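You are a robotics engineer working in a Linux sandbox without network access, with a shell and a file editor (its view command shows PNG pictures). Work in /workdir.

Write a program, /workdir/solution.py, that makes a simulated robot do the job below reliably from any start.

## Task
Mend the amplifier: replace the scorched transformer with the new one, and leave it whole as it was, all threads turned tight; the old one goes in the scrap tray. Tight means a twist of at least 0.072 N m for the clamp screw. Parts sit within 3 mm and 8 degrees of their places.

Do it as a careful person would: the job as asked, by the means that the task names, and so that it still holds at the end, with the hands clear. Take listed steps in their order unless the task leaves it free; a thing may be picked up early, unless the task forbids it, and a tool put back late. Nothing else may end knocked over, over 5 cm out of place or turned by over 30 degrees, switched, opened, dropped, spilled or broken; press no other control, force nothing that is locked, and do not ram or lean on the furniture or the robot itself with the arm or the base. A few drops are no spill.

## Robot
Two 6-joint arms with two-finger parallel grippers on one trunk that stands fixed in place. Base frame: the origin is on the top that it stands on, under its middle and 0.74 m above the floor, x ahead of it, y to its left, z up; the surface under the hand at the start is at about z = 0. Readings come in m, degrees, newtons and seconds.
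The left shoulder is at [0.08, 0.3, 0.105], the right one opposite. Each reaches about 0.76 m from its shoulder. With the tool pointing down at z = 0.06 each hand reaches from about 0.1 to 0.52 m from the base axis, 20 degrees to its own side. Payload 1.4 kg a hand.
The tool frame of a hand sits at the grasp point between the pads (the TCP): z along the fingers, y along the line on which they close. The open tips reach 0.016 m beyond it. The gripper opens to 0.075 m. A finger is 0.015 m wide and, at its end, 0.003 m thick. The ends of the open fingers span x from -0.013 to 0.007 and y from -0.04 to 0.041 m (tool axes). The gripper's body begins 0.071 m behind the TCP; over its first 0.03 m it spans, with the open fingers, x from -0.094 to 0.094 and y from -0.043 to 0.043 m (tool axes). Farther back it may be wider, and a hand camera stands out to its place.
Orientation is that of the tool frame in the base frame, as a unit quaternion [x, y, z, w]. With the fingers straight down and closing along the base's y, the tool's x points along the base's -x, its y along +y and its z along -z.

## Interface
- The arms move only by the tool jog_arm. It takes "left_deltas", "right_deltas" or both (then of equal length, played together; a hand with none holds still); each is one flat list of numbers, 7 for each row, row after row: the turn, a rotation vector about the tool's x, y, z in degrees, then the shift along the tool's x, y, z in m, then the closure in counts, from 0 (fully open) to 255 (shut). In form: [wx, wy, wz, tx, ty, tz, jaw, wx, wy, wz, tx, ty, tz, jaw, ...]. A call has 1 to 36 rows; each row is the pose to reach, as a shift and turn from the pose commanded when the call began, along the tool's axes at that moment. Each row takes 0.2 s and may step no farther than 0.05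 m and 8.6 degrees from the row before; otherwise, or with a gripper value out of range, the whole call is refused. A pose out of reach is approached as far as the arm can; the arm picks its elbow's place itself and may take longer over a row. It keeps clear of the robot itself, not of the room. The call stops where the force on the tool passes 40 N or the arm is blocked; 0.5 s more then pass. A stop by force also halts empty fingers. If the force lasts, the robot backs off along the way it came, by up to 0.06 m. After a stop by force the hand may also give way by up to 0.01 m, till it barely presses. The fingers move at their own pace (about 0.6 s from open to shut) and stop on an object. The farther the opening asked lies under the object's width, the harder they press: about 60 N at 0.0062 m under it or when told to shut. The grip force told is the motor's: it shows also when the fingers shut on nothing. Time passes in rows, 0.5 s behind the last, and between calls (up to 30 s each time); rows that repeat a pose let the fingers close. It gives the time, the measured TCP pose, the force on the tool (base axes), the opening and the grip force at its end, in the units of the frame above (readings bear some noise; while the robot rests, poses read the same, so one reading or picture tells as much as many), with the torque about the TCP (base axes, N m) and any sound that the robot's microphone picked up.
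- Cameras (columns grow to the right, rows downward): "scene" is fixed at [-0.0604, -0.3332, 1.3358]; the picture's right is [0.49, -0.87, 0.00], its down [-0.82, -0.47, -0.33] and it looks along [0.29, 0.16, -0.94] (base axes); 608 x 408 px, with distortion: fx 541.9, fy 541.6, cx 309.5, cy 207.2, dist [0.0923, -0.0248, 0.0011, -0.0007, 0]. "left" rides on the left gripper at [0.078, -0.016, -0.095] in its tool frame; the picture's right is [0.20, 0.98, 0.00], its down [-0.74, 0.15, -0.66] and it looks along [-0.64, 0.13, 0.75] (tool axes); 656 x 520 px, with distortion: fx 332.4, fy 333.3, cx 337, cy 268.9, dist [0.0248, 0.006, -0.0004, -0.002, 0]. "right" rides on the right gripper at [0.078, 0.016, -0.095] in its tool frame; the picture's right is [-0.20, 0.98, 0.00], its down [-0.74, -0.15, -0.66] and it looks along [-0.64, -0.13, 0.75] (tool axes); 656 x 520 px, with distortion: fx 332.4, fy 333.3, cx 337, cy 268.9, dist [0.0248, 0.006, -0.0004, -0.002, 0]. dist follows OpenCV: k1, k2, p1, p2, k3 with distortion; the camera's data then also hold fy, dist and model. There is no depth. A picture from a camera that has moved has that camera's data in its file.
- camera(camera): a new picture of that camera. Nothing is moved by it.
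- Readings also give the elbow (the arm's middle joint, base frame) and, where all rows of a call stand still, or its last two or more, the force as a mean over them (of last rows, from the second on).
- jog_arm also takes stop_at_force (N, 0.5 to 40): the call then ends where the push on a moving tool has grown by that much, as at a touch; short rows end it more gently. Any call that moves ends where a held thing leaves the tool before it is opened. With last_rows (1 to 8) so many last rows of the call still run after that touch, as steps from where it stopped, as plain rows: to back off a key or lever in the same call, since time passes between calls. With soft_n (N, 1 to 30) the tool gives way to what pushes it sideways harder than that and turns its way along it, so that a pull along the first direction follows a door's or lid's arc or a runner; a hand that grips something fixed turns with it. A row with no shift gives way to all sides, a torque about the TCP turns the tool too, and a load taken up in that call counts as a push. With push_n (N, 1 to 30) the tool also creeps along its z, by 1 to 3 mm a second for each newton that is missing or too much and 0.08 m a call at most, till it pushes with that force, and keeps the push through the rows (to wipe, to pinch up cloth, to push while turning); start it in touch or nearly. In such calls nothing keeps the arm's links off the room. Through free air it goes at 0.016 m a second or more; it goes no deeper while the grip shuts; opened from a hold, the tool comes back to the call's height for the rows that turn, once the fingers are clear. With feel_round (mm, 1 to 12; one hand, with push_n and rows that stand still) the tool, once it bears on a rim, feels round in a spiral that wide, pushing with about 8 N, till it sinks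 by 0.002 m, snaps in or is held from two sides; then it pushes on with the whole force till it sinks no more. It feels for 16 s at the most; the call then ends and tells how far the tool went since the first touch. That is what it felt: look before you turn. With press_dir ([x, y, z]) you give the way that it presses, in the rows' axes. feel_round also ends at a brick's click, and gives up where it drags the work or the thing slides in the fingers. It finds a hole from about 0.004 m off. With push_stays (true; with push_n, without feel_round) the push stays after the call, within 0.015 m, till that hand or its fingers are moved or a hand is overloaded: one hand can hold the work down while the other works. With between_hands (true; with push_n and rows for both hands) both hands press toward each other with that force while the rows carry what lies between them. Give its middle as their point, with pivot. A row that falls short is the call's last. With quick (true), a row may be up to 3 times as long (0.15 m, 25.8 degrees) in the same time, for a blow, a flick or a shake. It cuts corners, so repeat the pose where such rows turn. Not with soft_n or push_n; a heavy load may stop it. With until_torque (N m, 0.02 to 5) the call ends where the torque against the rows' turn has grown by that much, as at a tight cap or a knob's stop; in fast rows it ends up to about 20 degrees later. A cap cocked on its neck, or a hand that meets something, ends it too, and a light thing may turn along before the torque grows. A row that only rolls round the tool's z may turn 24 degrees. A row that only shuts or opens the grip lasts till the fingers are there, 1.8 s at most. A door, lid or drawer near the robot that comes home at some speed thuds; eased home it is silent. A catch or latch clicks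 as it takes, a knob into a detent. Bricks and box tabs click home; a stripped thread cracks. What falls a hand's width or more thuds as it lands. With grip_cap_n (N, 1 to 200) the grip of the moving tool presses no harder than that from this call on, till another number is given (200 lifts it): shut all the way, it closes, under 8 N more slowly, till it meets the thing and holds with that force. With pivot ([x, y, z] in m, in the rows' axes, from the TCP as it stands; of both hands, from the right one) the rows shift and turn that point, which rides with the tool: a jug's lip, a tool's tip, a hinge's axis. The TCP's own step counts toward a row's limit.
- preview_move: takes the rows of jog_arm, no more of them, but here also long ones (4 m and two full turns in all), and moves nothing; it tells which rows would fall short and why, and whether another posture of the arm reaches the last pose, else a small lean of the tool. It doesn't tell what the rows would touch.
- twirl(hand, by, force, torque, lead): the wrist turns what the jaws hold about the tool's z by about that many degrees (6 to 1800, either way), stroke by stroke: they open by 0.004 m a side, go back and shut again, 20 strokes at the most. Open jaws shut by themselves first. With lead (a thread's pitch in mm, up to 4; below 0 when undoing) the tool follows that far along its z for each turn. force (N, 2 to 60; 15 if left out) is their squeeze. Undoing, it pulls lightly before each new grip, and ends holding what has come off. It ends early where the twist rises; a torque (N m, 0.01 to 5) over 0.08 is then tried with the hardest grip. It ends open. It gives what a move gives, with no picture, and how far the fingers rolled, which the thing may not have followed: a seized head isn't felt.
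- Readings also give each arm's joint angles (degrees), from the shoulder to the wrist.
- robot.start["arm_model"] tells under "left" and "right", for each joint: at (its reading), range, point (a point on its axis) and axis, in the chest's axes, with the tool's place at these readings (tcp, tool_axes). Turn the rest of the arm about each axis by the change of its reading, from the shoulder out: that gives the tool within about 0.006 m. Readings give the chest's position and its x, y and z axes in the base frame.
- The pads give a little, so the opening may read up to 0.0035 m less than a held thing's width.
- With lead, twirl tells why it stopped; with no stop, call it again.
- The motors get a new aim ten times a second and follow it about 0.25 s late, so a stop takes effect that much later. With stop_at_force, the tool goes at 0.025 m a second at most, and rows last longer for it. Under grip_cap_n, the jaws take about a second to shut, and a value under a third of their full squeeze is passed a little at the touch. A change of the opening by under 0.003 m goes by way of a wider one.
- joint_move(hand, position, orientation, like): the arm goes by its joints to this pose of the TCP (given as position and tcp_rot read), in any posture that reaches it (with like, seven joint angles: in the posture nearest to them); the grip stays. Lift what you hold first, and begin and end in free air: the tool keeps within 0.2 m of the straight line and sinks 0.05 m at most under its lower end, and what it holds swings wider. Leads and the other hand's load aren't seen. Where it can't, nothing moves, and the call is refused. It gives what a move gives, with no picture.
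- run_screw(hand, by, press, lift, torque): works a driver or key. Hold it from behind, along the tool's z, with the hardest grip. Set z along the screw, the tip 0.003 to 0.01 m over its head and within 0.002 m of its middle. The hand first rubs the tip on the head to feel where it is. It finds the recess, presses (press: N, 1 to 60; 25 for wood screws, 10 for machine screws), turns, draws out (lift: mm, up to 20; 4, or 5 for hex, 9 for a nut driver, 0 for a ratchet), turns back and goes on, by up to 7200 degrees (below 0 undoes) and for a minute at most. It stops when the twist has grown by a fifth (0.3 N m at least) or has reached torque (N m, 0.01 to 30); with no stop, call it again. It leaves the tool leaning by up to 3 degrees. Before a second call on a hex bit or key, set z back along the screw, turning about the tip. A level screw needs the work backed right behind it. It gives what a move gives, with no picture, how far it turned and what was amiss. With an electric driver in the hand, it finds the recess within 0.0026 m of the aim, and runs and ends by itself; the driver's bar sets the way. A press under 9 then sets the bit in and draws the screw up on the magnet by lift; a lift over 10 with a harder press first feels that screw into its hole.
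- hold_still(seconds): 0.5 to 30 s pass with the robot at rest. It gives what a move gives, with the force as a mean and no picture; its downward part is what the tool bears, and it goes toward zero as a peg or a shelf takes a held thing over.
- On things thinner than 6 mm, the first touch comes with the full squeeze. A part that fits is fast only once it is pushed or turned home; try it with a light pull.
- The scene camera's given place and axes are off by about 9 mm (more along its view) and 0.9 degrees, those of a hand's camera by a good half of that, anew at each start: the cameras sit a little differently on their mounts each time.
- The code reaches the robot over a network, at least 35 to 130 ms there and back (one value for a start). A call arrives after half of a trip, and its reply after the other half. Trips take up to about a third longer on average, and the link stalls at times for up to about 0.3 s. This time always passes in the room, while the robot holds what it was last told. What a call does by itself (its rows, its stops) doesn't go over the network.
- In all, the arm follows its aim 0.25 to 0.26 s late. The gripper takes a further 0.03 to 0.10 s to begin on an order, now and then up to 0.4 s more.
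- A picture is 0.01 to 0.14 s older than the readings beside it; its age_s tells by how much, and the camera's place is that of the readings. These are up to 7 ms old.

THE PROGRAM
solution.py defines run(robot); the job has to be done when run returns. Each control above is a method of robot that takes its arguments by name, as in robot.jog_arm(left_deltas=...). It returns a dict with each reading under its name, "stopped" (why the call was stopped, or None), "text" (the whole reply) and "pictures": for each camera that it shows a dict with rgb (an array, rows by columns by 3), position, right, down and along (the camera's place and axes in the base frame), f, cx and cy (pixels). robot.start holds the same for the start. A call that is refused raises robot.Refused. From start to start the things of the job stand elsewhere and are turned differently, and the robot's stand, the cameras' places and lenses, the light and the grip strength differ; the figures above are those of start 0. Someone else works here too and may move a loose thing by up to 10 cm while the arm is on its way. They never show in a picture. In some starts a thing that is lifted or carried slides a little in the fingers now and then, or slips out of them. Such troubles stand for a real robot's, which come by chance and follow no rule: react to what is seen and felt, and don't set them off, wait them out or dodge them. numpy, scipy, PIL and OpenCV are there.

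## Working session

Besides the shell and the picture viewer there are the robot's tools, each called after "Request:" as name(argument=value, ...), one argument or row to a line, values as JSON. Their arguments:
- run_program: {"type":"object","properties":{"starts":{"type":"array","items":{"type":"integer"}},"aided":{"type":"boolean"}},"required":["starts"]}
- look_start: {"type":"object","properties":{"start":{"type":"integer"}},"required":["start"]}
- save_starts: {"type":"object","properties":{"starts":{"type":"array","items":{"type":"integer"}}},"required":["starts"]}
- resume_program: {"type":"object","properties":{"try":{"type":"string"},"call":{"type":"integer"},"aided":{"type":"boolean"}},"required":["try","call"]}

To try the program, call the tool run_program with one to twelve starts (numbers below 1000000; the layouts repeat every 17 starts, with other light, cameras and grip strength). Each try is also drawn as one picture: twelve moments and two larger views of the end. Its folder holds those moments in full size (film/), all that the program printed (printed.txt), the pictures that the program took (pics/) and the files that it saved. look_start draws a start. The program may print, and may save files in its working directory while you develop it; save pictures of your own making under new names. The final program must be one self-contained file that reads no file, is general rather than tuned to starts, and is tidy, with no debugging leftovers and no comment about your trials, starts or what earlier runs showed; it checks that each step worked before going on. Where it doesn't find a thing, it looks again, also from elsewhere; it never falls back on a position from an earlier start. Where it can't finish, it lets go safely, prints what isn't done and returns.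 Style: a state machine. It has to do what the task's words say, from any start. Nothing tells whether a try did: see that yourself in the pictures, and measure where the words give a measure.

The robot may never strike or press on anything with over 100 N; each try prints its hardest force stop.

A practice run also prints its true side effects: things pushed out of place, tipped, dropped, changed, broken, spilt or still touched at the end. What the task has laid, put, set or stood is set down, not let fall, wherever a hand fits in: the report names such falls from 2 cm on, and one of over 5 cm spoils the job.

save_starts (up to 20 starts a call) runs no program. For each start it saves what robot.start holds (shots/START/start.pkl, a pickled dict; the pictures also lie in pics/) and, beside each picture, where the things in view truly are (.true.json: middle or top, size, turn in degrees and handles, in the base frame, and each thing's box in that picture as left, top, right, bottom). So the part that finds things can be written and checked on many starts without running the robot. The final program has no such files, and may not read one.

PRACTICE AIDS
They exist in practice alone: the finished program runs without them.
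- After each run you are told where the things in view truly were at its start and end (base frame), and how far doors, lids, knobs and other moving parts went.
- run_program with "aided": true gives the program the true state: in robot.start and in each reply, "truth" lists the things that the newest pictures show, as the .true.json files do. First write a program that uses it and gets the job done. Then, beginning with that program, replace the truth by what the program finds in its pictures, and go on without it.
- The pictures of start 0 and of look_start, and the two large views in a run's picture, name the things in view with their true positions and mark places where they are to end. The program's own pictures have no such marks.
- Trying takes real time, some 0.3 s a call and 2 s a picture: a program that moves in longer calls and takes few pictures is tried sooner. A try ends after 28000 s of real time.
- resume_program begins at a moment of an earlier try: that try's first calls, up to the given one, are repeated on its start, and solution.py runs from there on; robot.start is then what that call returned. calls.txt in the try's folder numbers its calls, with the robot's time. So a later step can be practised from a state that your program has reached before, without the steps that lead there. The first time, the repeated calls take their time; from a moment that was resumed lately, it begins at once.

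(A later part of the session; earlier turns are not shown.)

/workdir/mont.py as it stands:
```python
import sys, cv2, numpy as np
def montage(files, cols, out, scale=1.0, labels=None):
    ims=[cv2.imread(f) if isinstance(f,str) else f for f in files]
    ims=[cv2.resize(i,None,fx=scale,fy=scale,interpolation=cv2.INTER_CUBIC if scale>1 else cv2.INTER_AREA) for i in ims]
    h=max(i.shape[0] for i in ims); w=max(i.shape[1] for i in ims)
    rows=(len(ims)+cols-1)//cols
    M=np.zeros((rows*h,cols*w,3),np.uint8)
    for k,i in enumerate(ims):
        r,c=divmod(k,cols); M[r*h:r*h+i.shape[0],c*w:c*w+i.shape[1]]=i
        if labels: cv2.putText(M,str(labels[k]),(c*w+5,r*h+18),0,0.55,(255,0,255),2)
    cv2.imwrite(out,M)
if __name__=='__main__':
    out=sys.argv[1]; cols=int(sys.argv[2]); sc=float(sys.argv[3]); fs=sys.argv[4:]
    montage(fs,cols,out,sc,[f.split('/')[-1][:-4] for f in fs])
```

View /workdir/view/a.png

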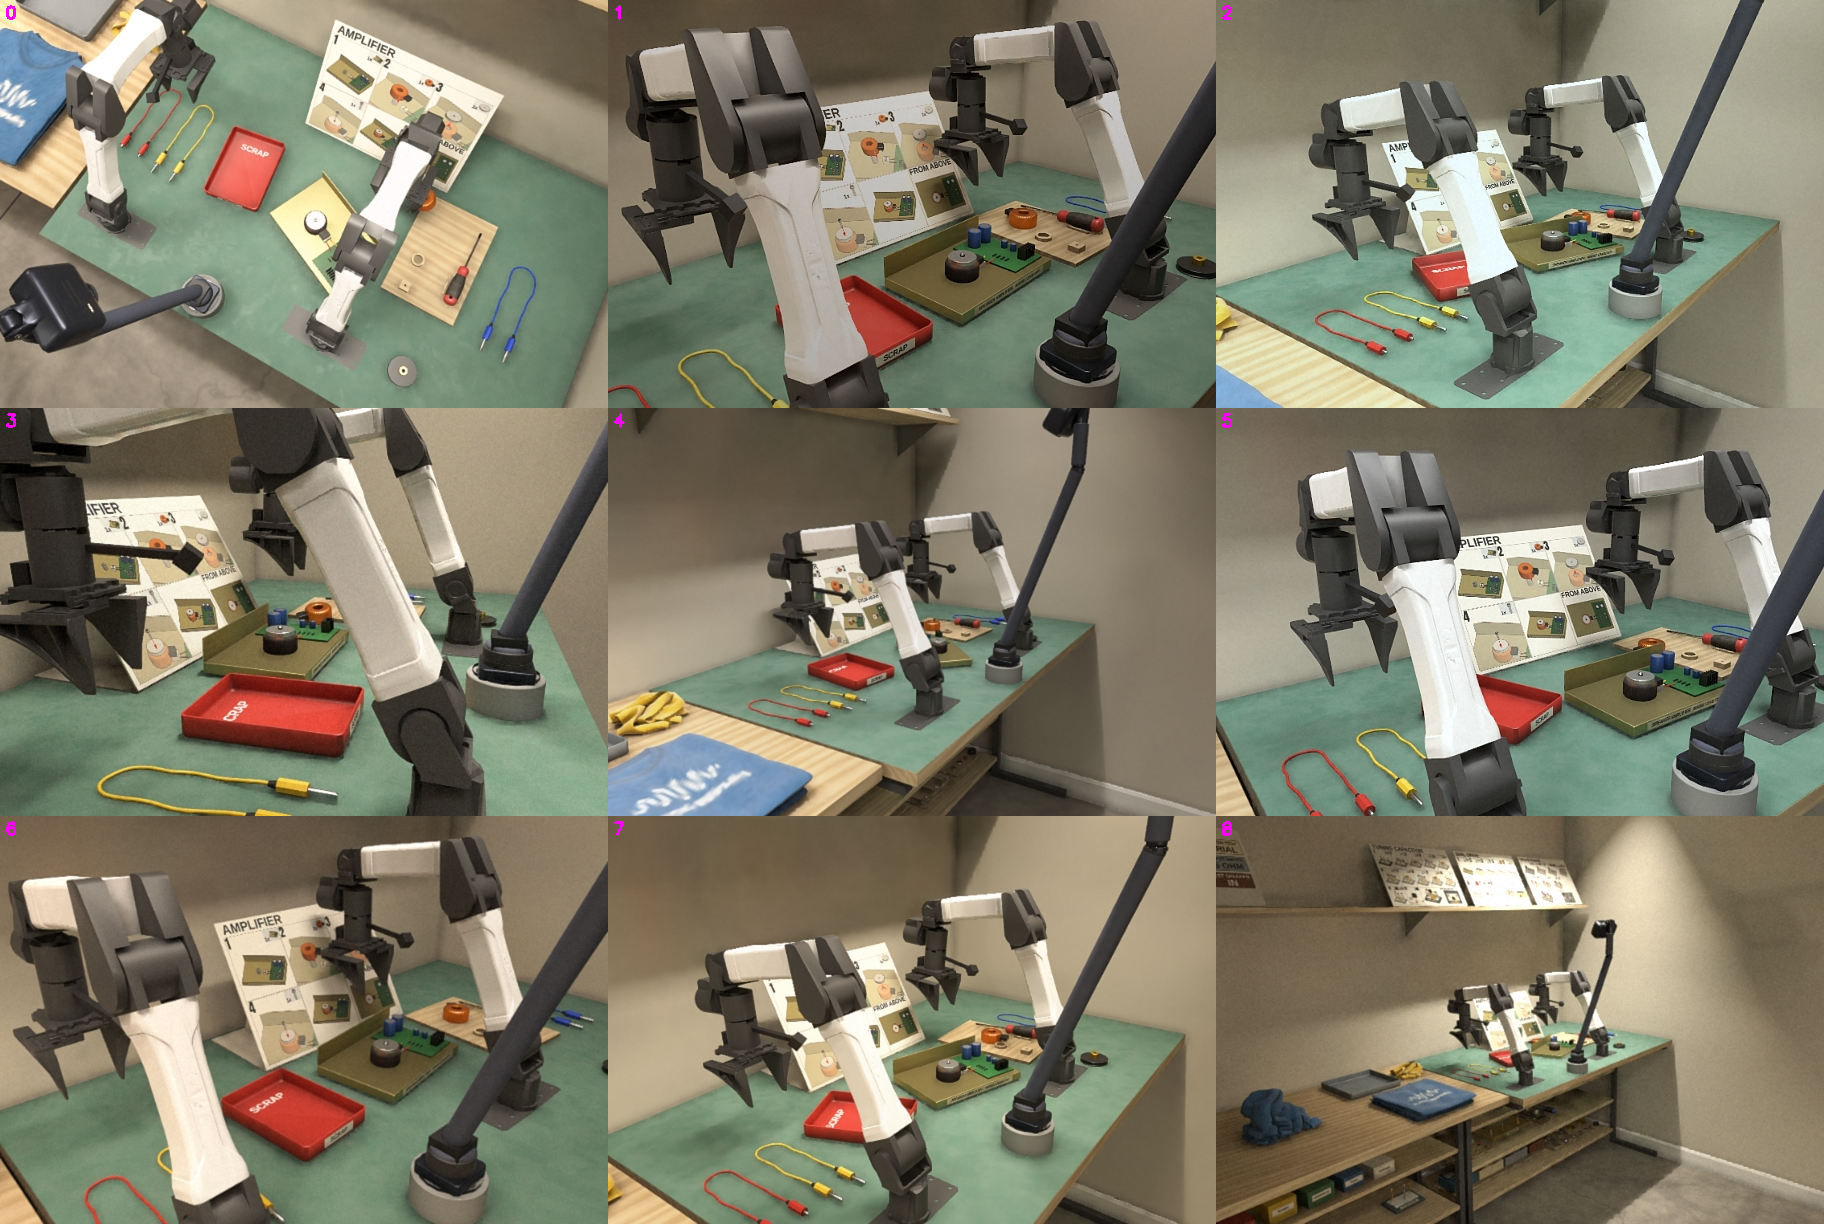

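View /workdir/view/b.png

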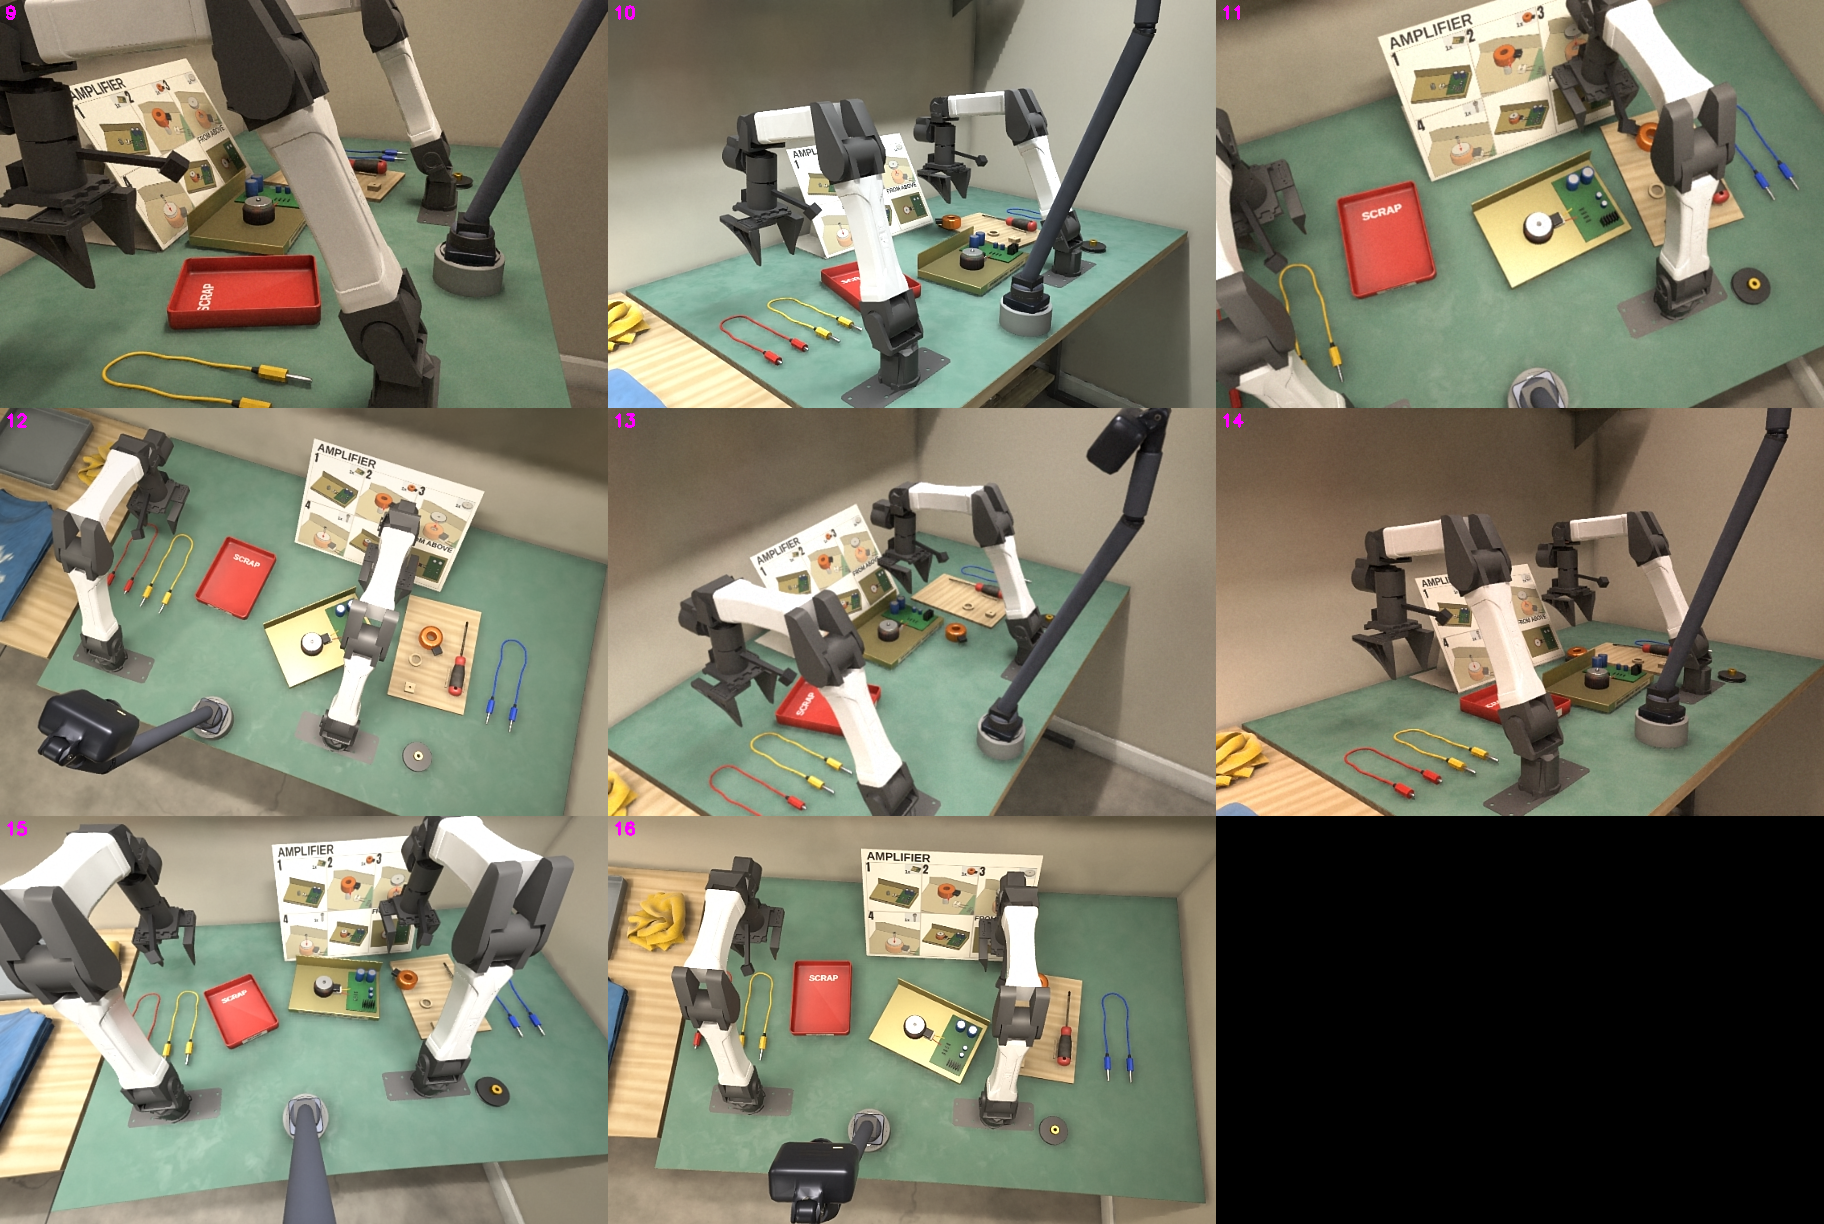

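```bash
cd /workdir; cat > solution.py <<'E'
import numpy as np, os, json
from scipy.spatial.transform import Rotation as Rot

class Arm:
    def __init__(s, robot, hand):
        s.robot, s.hand, s.jaw = robot, hand, 0
        s.take(robot.start)
    def take(s, r):
        s.r = r
        s.p = np.array(r[s.hand+'_position']); s.R = Rot.from_quat(r[s.hand+'_tcp_rot']).as_matrix()
    def move(s, p, R, jaw=None, v=0.04, w=8, **kw):
        if jaw is not None: s.jaw = jaw
        d = s.R.T @ (np.array(p) - s.p); rv = Rot.from_matrix(s.R.T @ R).as_rotvec(degrees=True)
        n = int(max(1, np.ceil(np.linalg.norm(d)/v), np.ceil(np.linalg.norm(rv)/w)))
        rows = []
        for i in range(1, n+1):
            rows += [*(rv*i/n), *(d*i/n), s.jaw]
        r = s.robot.jog_arm(**{s.hand+'_deltas': [float(x) for x in rows]}, **kw)
        s.take(r)
        print('move', np.round(p,4), '->', s.p, np.round(Rot.from_matrix(s.R.T@R).as_rotvec(degrees=True),2), r['stopped'], r[s.hand+'_joint angles'], list(r['pictures']))
        return r

def down(yaw=0, pitch=0):
    return Rot.from_euler('z', yaw, degrees=True).as_matrix() @ Rot.from_euler('y', pitch, degrees=True).as_matrix() @ np.diag([-1., 1, -1])

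def run(robot):
    print(os.getcwd(), os.listdir('.'))
    a = Arm(robot, 'right'); l = Arm(robot, 'left')
    print(json.dumps(robot.start.get('truth')))
    r = a.move([0.40, -0.2, 0.24], down(0, -25)); print(r['text']); print(r.keys())
    robot.camera(camera='right')
    a.move([0.44, -0.12, 0.2], down(0, -25)); r = robot.camera(camera='right'); print(r['text'], r.keys())
    a.move([0.44, -0.28, 0.2], down(0, -25)); robot.camera(camera='right')
    a.move([0.27, -0.15, 0.2], down(0, 20)); r = robot.camera(camera='right');  print(json.dumps(r.get('truth')))
    a.move([0.27, -0.15, 0.11], down(0, 0)); robot.camera(camera='right')
    a.move([0.28, -0.15, 0.085], down(0, 0)); robot.camera(camera='right')
    a.move([0.28, -0.15, 0.085], down(0, 0)); robot.camera(camera='right')
    a.move([0.28, -0.15, 0.10], down(60, 0)); robot.camera(camera='right')
    a.move([0.28, -0.15, 0.10], down(-70, 0)); robot.camera(camera='right')
    a.move([0.28, -0.15, 0.2], down(0, 0)); robot.camera(camera='right')
    a.move([0.30, -0.45, 0.2], down(0, 20)); robot.camera(camera='right')
    a.move([0.25, -0.45, 0.08], down(0, 0)); robot.camera(camera='right')
    a.move([0.44, -0.36, 0.09], down(0, 0)); robot.camera(camera='right')
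    a.move([0.44, -0.36, 0.15], down(0, 0), jaw=255); robot.camera(camera='right')
    robot.camera(camera='scene')
E
```

```text
(no output)
```

Request:
run_program(
  starts=[0],
  aided=true,
)

```text
start 0: the program ran to its end; ended at 23 s after 29 calls; force stops 0; side effects: none; picture: runs/002_start0/film.png
truly, at the start (base frame, m): amplifier chassis middle [0.282, -0.186, 0.031], turned -115.0 degrees; new transformer middle [0.473, -0.357, 0.022], turned 156.0 degrees; clamp disc middle [0.289, -0.151, 0.053], turned -115.0 degrees; scorched transformer middle [0.285, -0.159, 0.037], turned -115.0 degrees; scrap top [0.337, 0.085, 0.004], turned -82.0 degrees; yellow test lead middle [0.37, 0.27, 0.003]; red test lead middle [0.369, 0.38, 0.003]; yellow plug middle [0.246, 0.297, 0.007], turned -90.0 degrees; red plug middle [0.256, 0.353, 0.007], turned -90.0 degrees; yellow plug middle [0.246, 0.243, 0.007], turned -90.0 degrees; spares board middle [0.37, -0.46, 0.011], turned -90.0 degrees; red plug middle [0.256, 0.407, 0.007], turned -90.0 degrees; leaflet middle [0.63, -0.195, 0.133], turned -90.0 degrees; cross screwdriver middle [0.37, -0.522, 0.024], turned 0.0 degrees; scrap tray middle [0.337, 0.085, 0.015], turned -82.0 degrees; yellow polishing cloth middle [0.569, 0.56, 0.017], its own corners [[0.551, 0.566, 0.001], [0.525, 0.49, 0.001], [0.629, 0.551, 0.001], [0.66, 0.613, 0.001]], 22% lying open
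truly, at the end (base frame, m): amplifier chassis middle [0.282, -0.186, 0.031], turned -115.0 degrees; new transformer middle [0.473, -0.357, 0.022], turned 156.0 degrees; clamp disc middle [0.289, -0.151, 0.053], turned -115.0 degrees; scorched transformer middle [0.285, -0.159, 0.037], turned -115.0 degrees; scrap top [0.337, 0.085, 0.004], turned -82.0 degrees; yellow test lead middle [0.37, 0.27, 0.003]; red test lead middle [0.369, 0.38, 0.003]; spares board middle [0.37, -0.46, 0.011], turned -90.0 degrees; yellow plug middle [0.246, 0.297, 0.007], turned -90.0 degrees; red plug middle [0.256, 0.353, 0.007], turned -90.0 degrees; yellow plug middle [0.246, 0.243, 0.007], turned -90.0 degrees; cross screwdriver middle [0.37, -0.522, 0.024], turned 0.0 degrees; red plug middle [0.256, 0.407, 0.007], turned -90.0 degrees; leaflet middle [0.63, -0.195, 0.133], turned -90.0 degrees; scrap tray middle [0.337, 0.085, 0.015], turned -82.0 degrees; blue test lead middle [0.369, -0.66, 0.003]
52], "yaw": -90.0, "tilt": 90, "foot_top_z": [0.0, 0.014]}, {"name": "yellow plug", "centre": [0.246, 0.243, 0.007], "size": [0.014, 0.014, 0.072], "yaw": -90.0, "tilt": 90, "foot_top_z": [0.0, 0.014]}, {"name": "red plug", "centre": [0.256, 0.407, 0.007], "size": [0.014, 0.014, 0.052], "yaw": -90.0, "tilt": 90, "foot_top_z": [0.0, 0.014]}, {"name": "scrap tray", "centre": [0.337, 0.085, 0.015], "size": [0.15, 0.2, 0.03], "yaw": -82.0, "tilt": 0, "foot_top_z": [0.0, 0.03]}, {"name": "leaflet", "centre": [0.63, -0.195, 0.133], "size": [0.42, 0.193, 0.265], "yaw": -90.0, "tilt": 0, "foot_top_z": [0.0, 0.265]}, {"name": "spares board", "centre": [0.37, -0.46, 0.011], "size": [0.19, 0.28, 0.021], "yaw": -90.0, "tilt": 0, "foot_top_z": [0.0, 0.021]}, {"name": "yellow polishing cloth", "centre":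 [0.569, 0.56, 0.017], "corners": [[0.51, 0.621, 0.016], [0.525, 0.49, 0.001], [0.665, 0.519, 0.012], [0.66, 0.613, 0.001]], "top_z": 0.058, "own_corners": [[0.551, 0.566, 0.001], [0.525, 0.49, 0.001], [0.629, 0.551, 0.001], [0.66, 0.613, 0.001]], "lies_open": 0.22}, {"name": "cross screwdriver", "centre": [0.37, -0.522, 0.024], "size": [0.204, 0.034, 0.031], "yaw": 0.0, "tilt": 0, "foot_top_z": [0.009, 0.04], "handles": [[0.314, -0.522, 0.024]]}]
move [ 0.27 -0.15  0.11] -> [ 0.2696 -0.1497  0.1101] [ 0.   -0.34  0.23] None [30.6, 5.3, 0.0, 102.5, 72.4, 89.9, 30.5] []
move [ 0.28  -0.15   0.085] -> [ 0.2797 -0.149   0.086 ] [-0.11 -0.11 -0.34] None [29.7, 7.7, 0.0, 105.3, 67.2, 90.0, 30.2] []
move [ 0.28  -0.15   0.085] -> [ 0.2798 -0.1506  0.0842] [ 0.11  0.11 -0.11] None [29.5, 7.4, 0.0, 106.1, 66.4, 90.0, 29.6] []
move [ 0.28 -0.15  0.1 ] -> [ 0.2805 -0.1503  0.0997] [-0.06  0.1  -0.1 ] None [37.7, 7.7, 0.0, 102.1, 70.1, 89.9, -22.2] []
move [ 0.28 -0.15  0.1 ] -> [ 0.2806 -0.1507  0.1   ] [-0.16 -0.03  0.52] None [24.6, -2.3, 0.0, 112.6, 69.9, 90.0, 94.2] []
move [ 0.28 -0.15  0.2 ] -> [ 0.2802 -0.1499  0.1777] [  0.11   0.23 -15.06] None [27.8, 6.3, 0.0, 85.8, 87.6, 90.0, 42.9] []
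move [ 0.3  -0.45  0.2 ] -> [ 0.2803 -0.1584  0.1777] [  2.77  19.66 -14.4 ] None [26.3, 5.7, 0.0, 86.6, 87.7, 89.8, 40.8] []
move [ 0.25 -0.45  0.08] -> [ 0.2506 -0.4511  0.08  ] [-0.23 -0.11  0.  ] None [-32.6, 2.5, 0.0, 112.4, 65.1, 90.3, -32.6] []
move [ 0.44 -0.36  0.09] -> [ 0.4399 -0.3578  0.0907] [0.34 0.11 0.34] None [-7.9, 36.1, 0.0, 64.6, 79.1, 89.7, -8.2] []
move [ 0.44 -0.36  0.15] -> [ 0.4399 -0.3598  0.1259] [0.23 0.23 0.11] None [-8.1, 37.5, 0.0, 54.4, 88.0, 89.8, -8.1] []
```

```bash
cd /workdir; ls -R runs | head -80; cut -c1-400 runs/002_start0/printed.txt; cat runs/002_start0/calls.txt | cut -c1-200
```

```text
runs:
002_start0

runs/002_start0:
calls.txt
film
film.png
pics
printed.txt
solution.py

runs/002_start0/film:
00_0s.png
01_5s.png
02_5s.png
03_11s.png
04_11s.png
05_17s.png
06_17s.png
07_22s.png
08_22s.png
09_23s.png
10_23s.png
11_23s.png

runs/002_start0/pics:
000_left.json
000_left.png
000_right.json
000_right.png
000_scene.json
000_scene.png
002_right.json
002_right.png
004_right.json
004_right.png
006_right.json
006_right.png
009_right.json
009_right.png
011_right.json
011_right.png
013_right.json
013_right.png
015_right.json
015_right.png
018_right.json
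018_right.png
020_right.json
020_right.png
023_right.json
023_right.png
025_right.json
025_right.png
027_right.json
027_right.png
029_right.json
029_right.png
032_right.json
032_right.png
033_scene.json
033_scene.png
/workdir/runs/002_start0 ['.link', 'solution.py', 'printed.txt', 'pics']
[{"name": "amplifier chassis", "centre": [0.282, -0.186, 0.031], "size": [0.26, 0.17, 0.062], "yaw": -115.0, "tilt": 0, "foot_top_z": [0.0, 0.062]}, {"name": "new transformer", "centre": [0.473, -0.357, 0.022], "size": [0.077, 0.058, 0.03], "yaw": 156.0, "tilt": 19, "foot_top_z": [-0.006, 0.05]}, {"name": "clamp disc", "centre": [0.289, -0.151, 0.053], "size": [0.048, 0.048, 0.014], "yaw": -115.0,
move [ 0.4  -0.2   0.24] -> [ 0.3987 -0.1988  0.2404] [ 0.   -0.04  0.  ] None [18.2, 10.7, 0.0, 66.4, 79.0, 97.5, 16.6] []
time_s: 1.4
left_position: [0.3985, 0.2975, 0.1316]
left_tcp_rot: [-0.001, 1.0, -0.003, 0.002]
left_ft_force: [1.5, 0.5, -0.7]
left_torque: [0.0, 0.01, 0.01]
left_width: 0.0749
left_gripper_force: 0.1
left_joint angles: [0.3, 24.9, 0.0, 72.7, 82.3, 89.7, 0.3]
left_elbow: [0.1911, 0.2989, 0.3451]
right_position: [0.3987, -0.1988, 0.2404]
right_tcp_rot: [0.0, 0.976, 0.0, 0.216]
right_ft_force: [-1.7, -1.3, -1.4]
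right_torque: [0.03, 0.0, 0.04]
right_width: 0.0749
right_gripper_force: 0.1
right_joint angles: [18.2, 10.7, 0.0, 66.4, 79.0, 97.5, 16.6]
right_elbow: [0.126, -0.278, 0.3639]
right joints allow a turn about the tool's z of: [100.0, -140.0]
chest position: [0.0001, -0.0, 0.105]
chest axes: [[1.0, 0.0, 0.0], [0.0, 1.0, 0.0], [0.0, 0.0, 1.0]]
dict_keys(['stopped', 'text', 'time_s', 'left_position', 'left_tcp_rot', 'left_ft_force', 'left_torque', 'left_width', 'left_gripper_force', 'left_joint angles', 'left_elbow', 'right_position', 'right_tcp_rot', 'right_ft_force', 'right_torque', 'right_width', 'right_gripper_force', 'right_joint angles', 'right_elbow', "right joints allow a turn about the tool's z of", 'chest position', 'chest axes
move [ 0.44 -0.12  0.2 ] -> [ 0.4395 -0.1206  0.2001] [ 0.14 -0.04  0.09] None [27.1, 24.4, 0.0, 57.9, 75.1, 101.0, 24.9] []
taken dict_keys(['stopped', 'text', 'taken', 'truth', 'pictures'])
move [ 0.44 -0.28  0.2 ] -> [ 0.4408 -0.2804  0.1995] [-0.05 -0.04 -0.22] None [3.2, 12.9, 0.0, 73.9, 68.3, 91.5, 3.1] []
move [ 0.27 -0.15  0.2 ] -> [ 0.3742 -0.23    0.1981] [ 0.   28.26  0.  ] None [11.9, 16.1, 0.0, 68.4, 87.6, 91.7, 11.7] []
[{"name": "amplifier chassis", "centre": [0.282, -0.186, 0.031], "size": [0.26, 0.17, 0.062], "yaw": -115.0, "tilt": 0, "foot_top_z": [0.0, 0.062]}, {"name": "new transformer", "centre": [0.473, -0.357, 0.022], "size": [0.077, 0.058, 0.03], "yaw": 156.0, "tilt": 19, "foot_top_z": [-0.006, 0.05]}, {"name": "clamp disc", "centre": [0.289, -0.151, 0.053], "size": [0.048, 0.048, 0.014], "yaw": -115.0,
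move [ 0.27 -0.15  0.11] -> [ 0.2696 -0.1497  0.1101] [ 0.   -0.34  0.23] None [30.6, 5.3, 0.0, 102.5, 72.4, 89.9, 30.5] []
move [ 0.28  -0.15   0.085] -> [ 0.2797 -0.149   0.086 ] [-0.11 -0.11 -0.34] None [29.7, 7.7, 0.0, 105.3, 67.2, 90.0, 30.2] []
move [ 0.28  -0.15   0.085] -> [ 0.2798 -0.1506  0.0842] [ 0.11  0.11 -0.11] None [29.5, 7.4, 0.0, 106.1, 66.4, 90.0, 29.6] []
move [ 0.28 -0.15  0.1 ] -> [ 0.2805 -0.1503  0.0997] [-0.06  0.1  -0.1 ] None [37.7, 7.7, 0.0, 102.1, 70.1, 89.9, -22.2] []
move [ 0.28 -0.15  0.1 ] -> [ 0.2806 -0.1507  0.1   ] [-0.16 -0.03  0.52] None [24.6, -2.3, 0.0, 112.6, 69.9, 90.0, 94.2] []
move [ 0.28 -0.15  0.2 ] -> [ 0.2802 -0.1499  0.1777] [  0.11   0.23 -15.06] None [27.8, 6.3, 0.0, 85.8, 87.6, 90.0, 42.9] []
move [ 0.3  -0.45  0.2 ] -> [ 0.2803 -0.1584  0.1777] [  2.77  19.66 -14.4 ] None [26.3, 5.7, 0.0, 86.6, 87.7, 89.8, 40.8] []
move [ 0.25 -0.45  0.08] -> [ 0.2506 -0.4511  0.08  ] [-0.23 -0.11  0.  ] None [-32.6, 2.5, 0.0, 112.4, 65.1, 90.3, -32.6] []
move [ 0.44 -0.36  0.09] -> [ 0.4399 -0.3578  0.0907] [0.34 0.11 0.34] None [-7.9, 36.1, 0.0, 64.6, 79.1, 89.7, -8.2] []
move [ 0.44 -0.36  0.15] -> [ 0.4399 -0.3598  0.1259] [0.23 0.23 0.11] None [-8.1, 37.5, 0.0, 54.4, 88.0, 89.8, -8.1] []
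1 1.4 s jog_arm
2 1.4 s camera
3 2.6 s jog_arm
4 2.6 s camera
5 4.0 s jog_arm
6 4.1 s camera
7 5.2 s jog_arm
8 5.3 s camera
9 6.7 s jog_arm
10 6.7 s camera
11 7.5 s jog_arm
12 7.5 s camera
13 8.3 s jog_arm
14 8.4 s camera
15 10.7 s jog_arm
16 10.8 s camera
17 14.7 s jog_arm
18 14.8 s camera
19 16.9 s jog_arm
20 17.0 s camera
21 17.9 s jog_arm
22 17.9 s camera
23 20.1 s jog_arm
24 20.2 s camera
25 21.9 s jog_arm
26 22.0 s camera
27 22.9 s jog_arm
28 23.0 s camera
29 23.1 s camera
```

```bash
cd /workdir; python3 -c "
from mont import *
import glob
fs=sorted(glob.glob('runs/002_start0/pics/*_right.png'))[1:]
ims=[cv2.imread(f)[::-1,::-1].copy() for f in fs]
montage(ims[:6],3,'view/a.png',1.0,[f[-13:-10] for f in fs[:6]])
montage(ims[6:],3,'view/b.png',1.0,[f[-13:-10] for f in fs[6:]])
"
```

```text
(no output)
```

View /workdir/view/a.png

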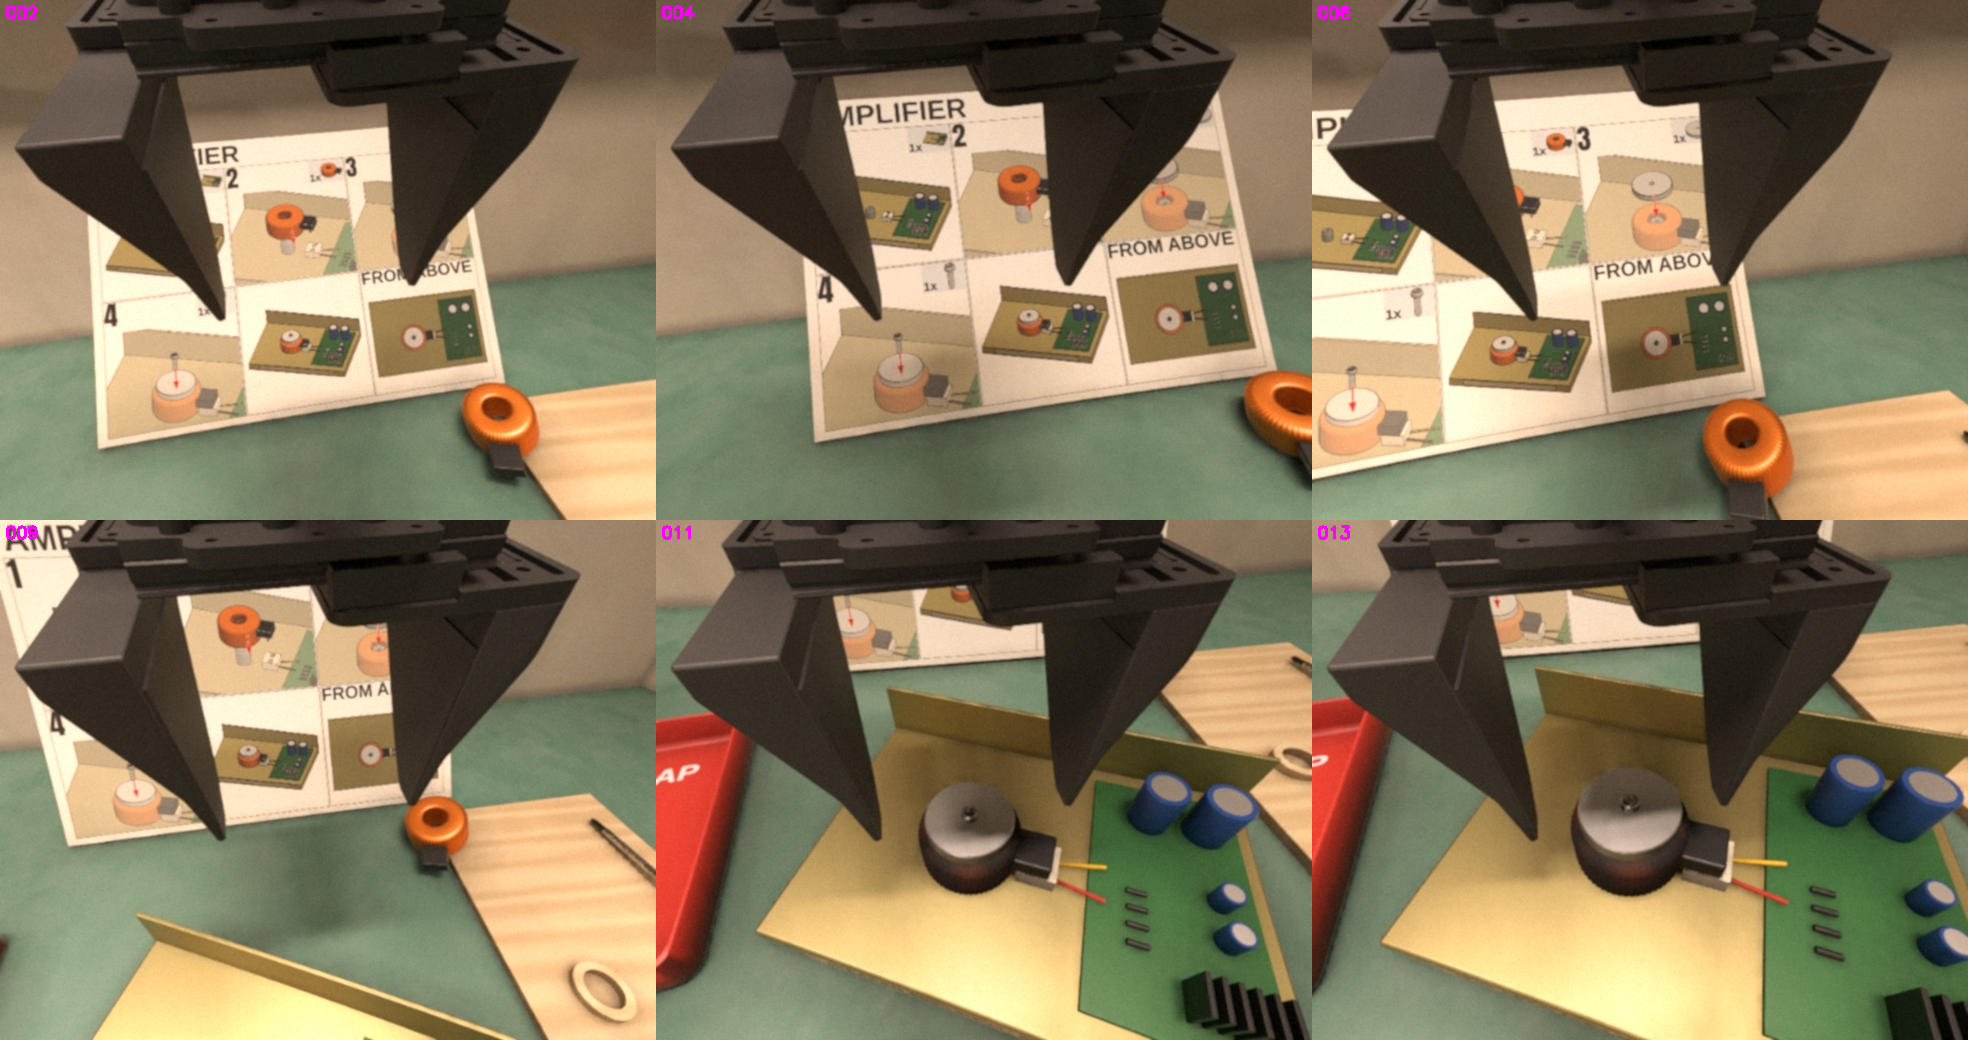

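View /workdir/view/b.png

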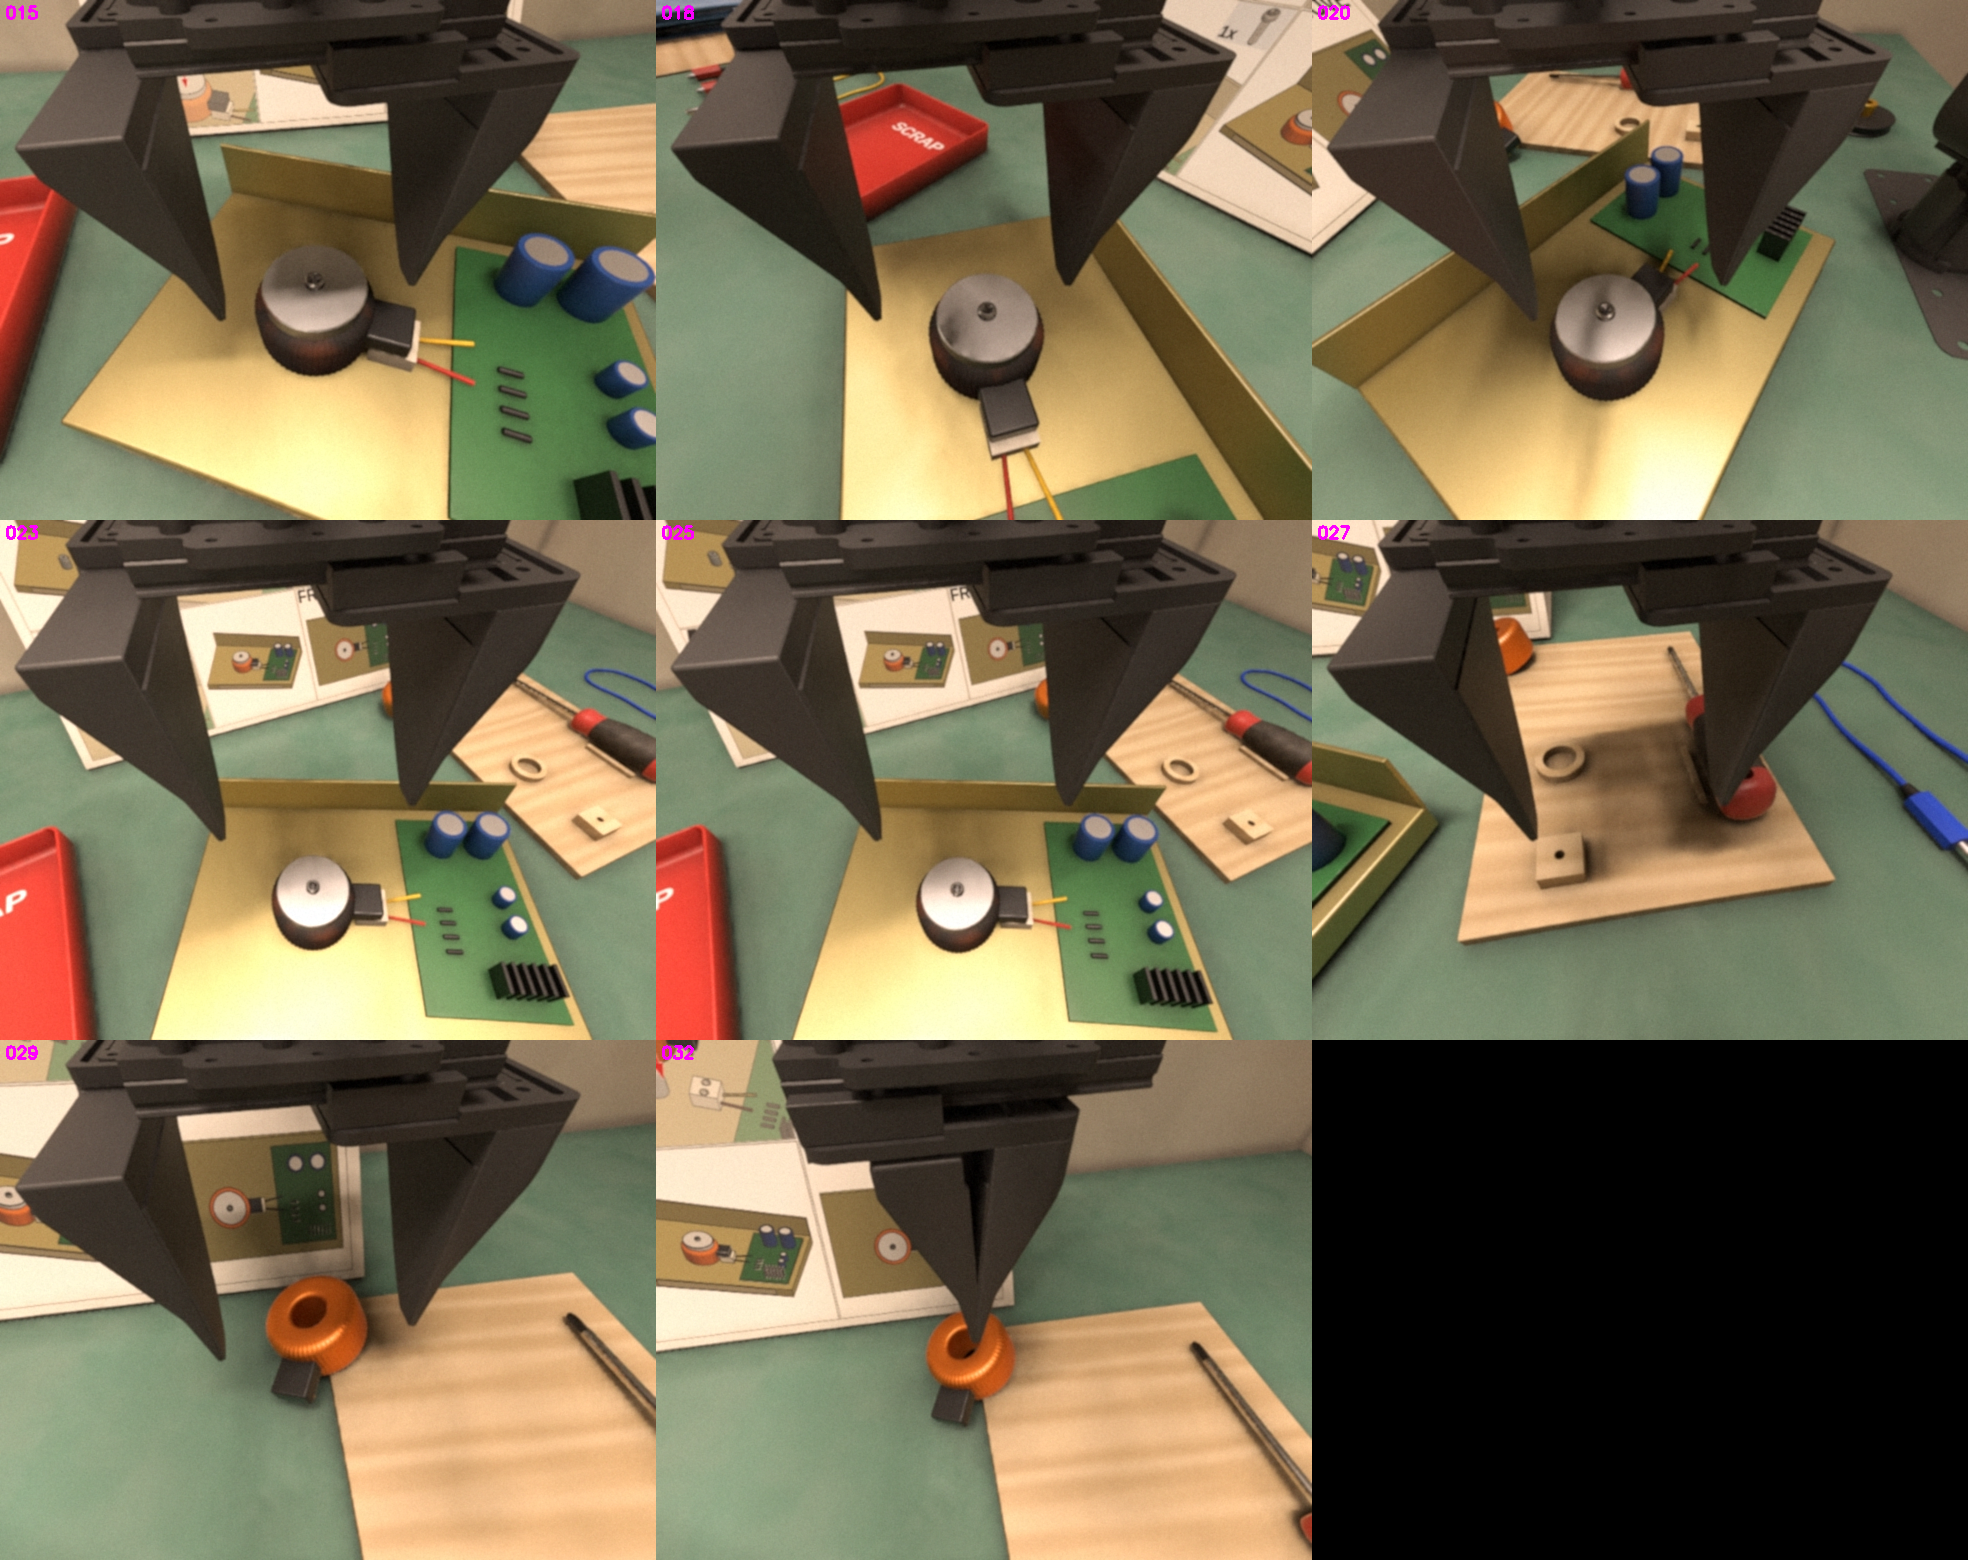

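```bash
cd /workdir; python3 -c "
from mont import *
def c(n,x0,y0,w,h,s):
    im=cv2.imread(f'runs/002_start0/pics/{n:03d}_right.png')[::-1,::-1]
    im=(255*(im/255.)**0.7).astype(np.uint8)
    return cv2.resize(im[y0:y0+h,x0:x0+w],None,fx=s,fy=s,interpolation=cv2.INTER_CUBIC)
montage([c(15,200,220,240,180,4),c(18,210,250,240,220,4),c(9,150,70,240,180,4),c(29,190,210,240,180,4)],2,'view/a.png')
"
```

```text
(no output)
```

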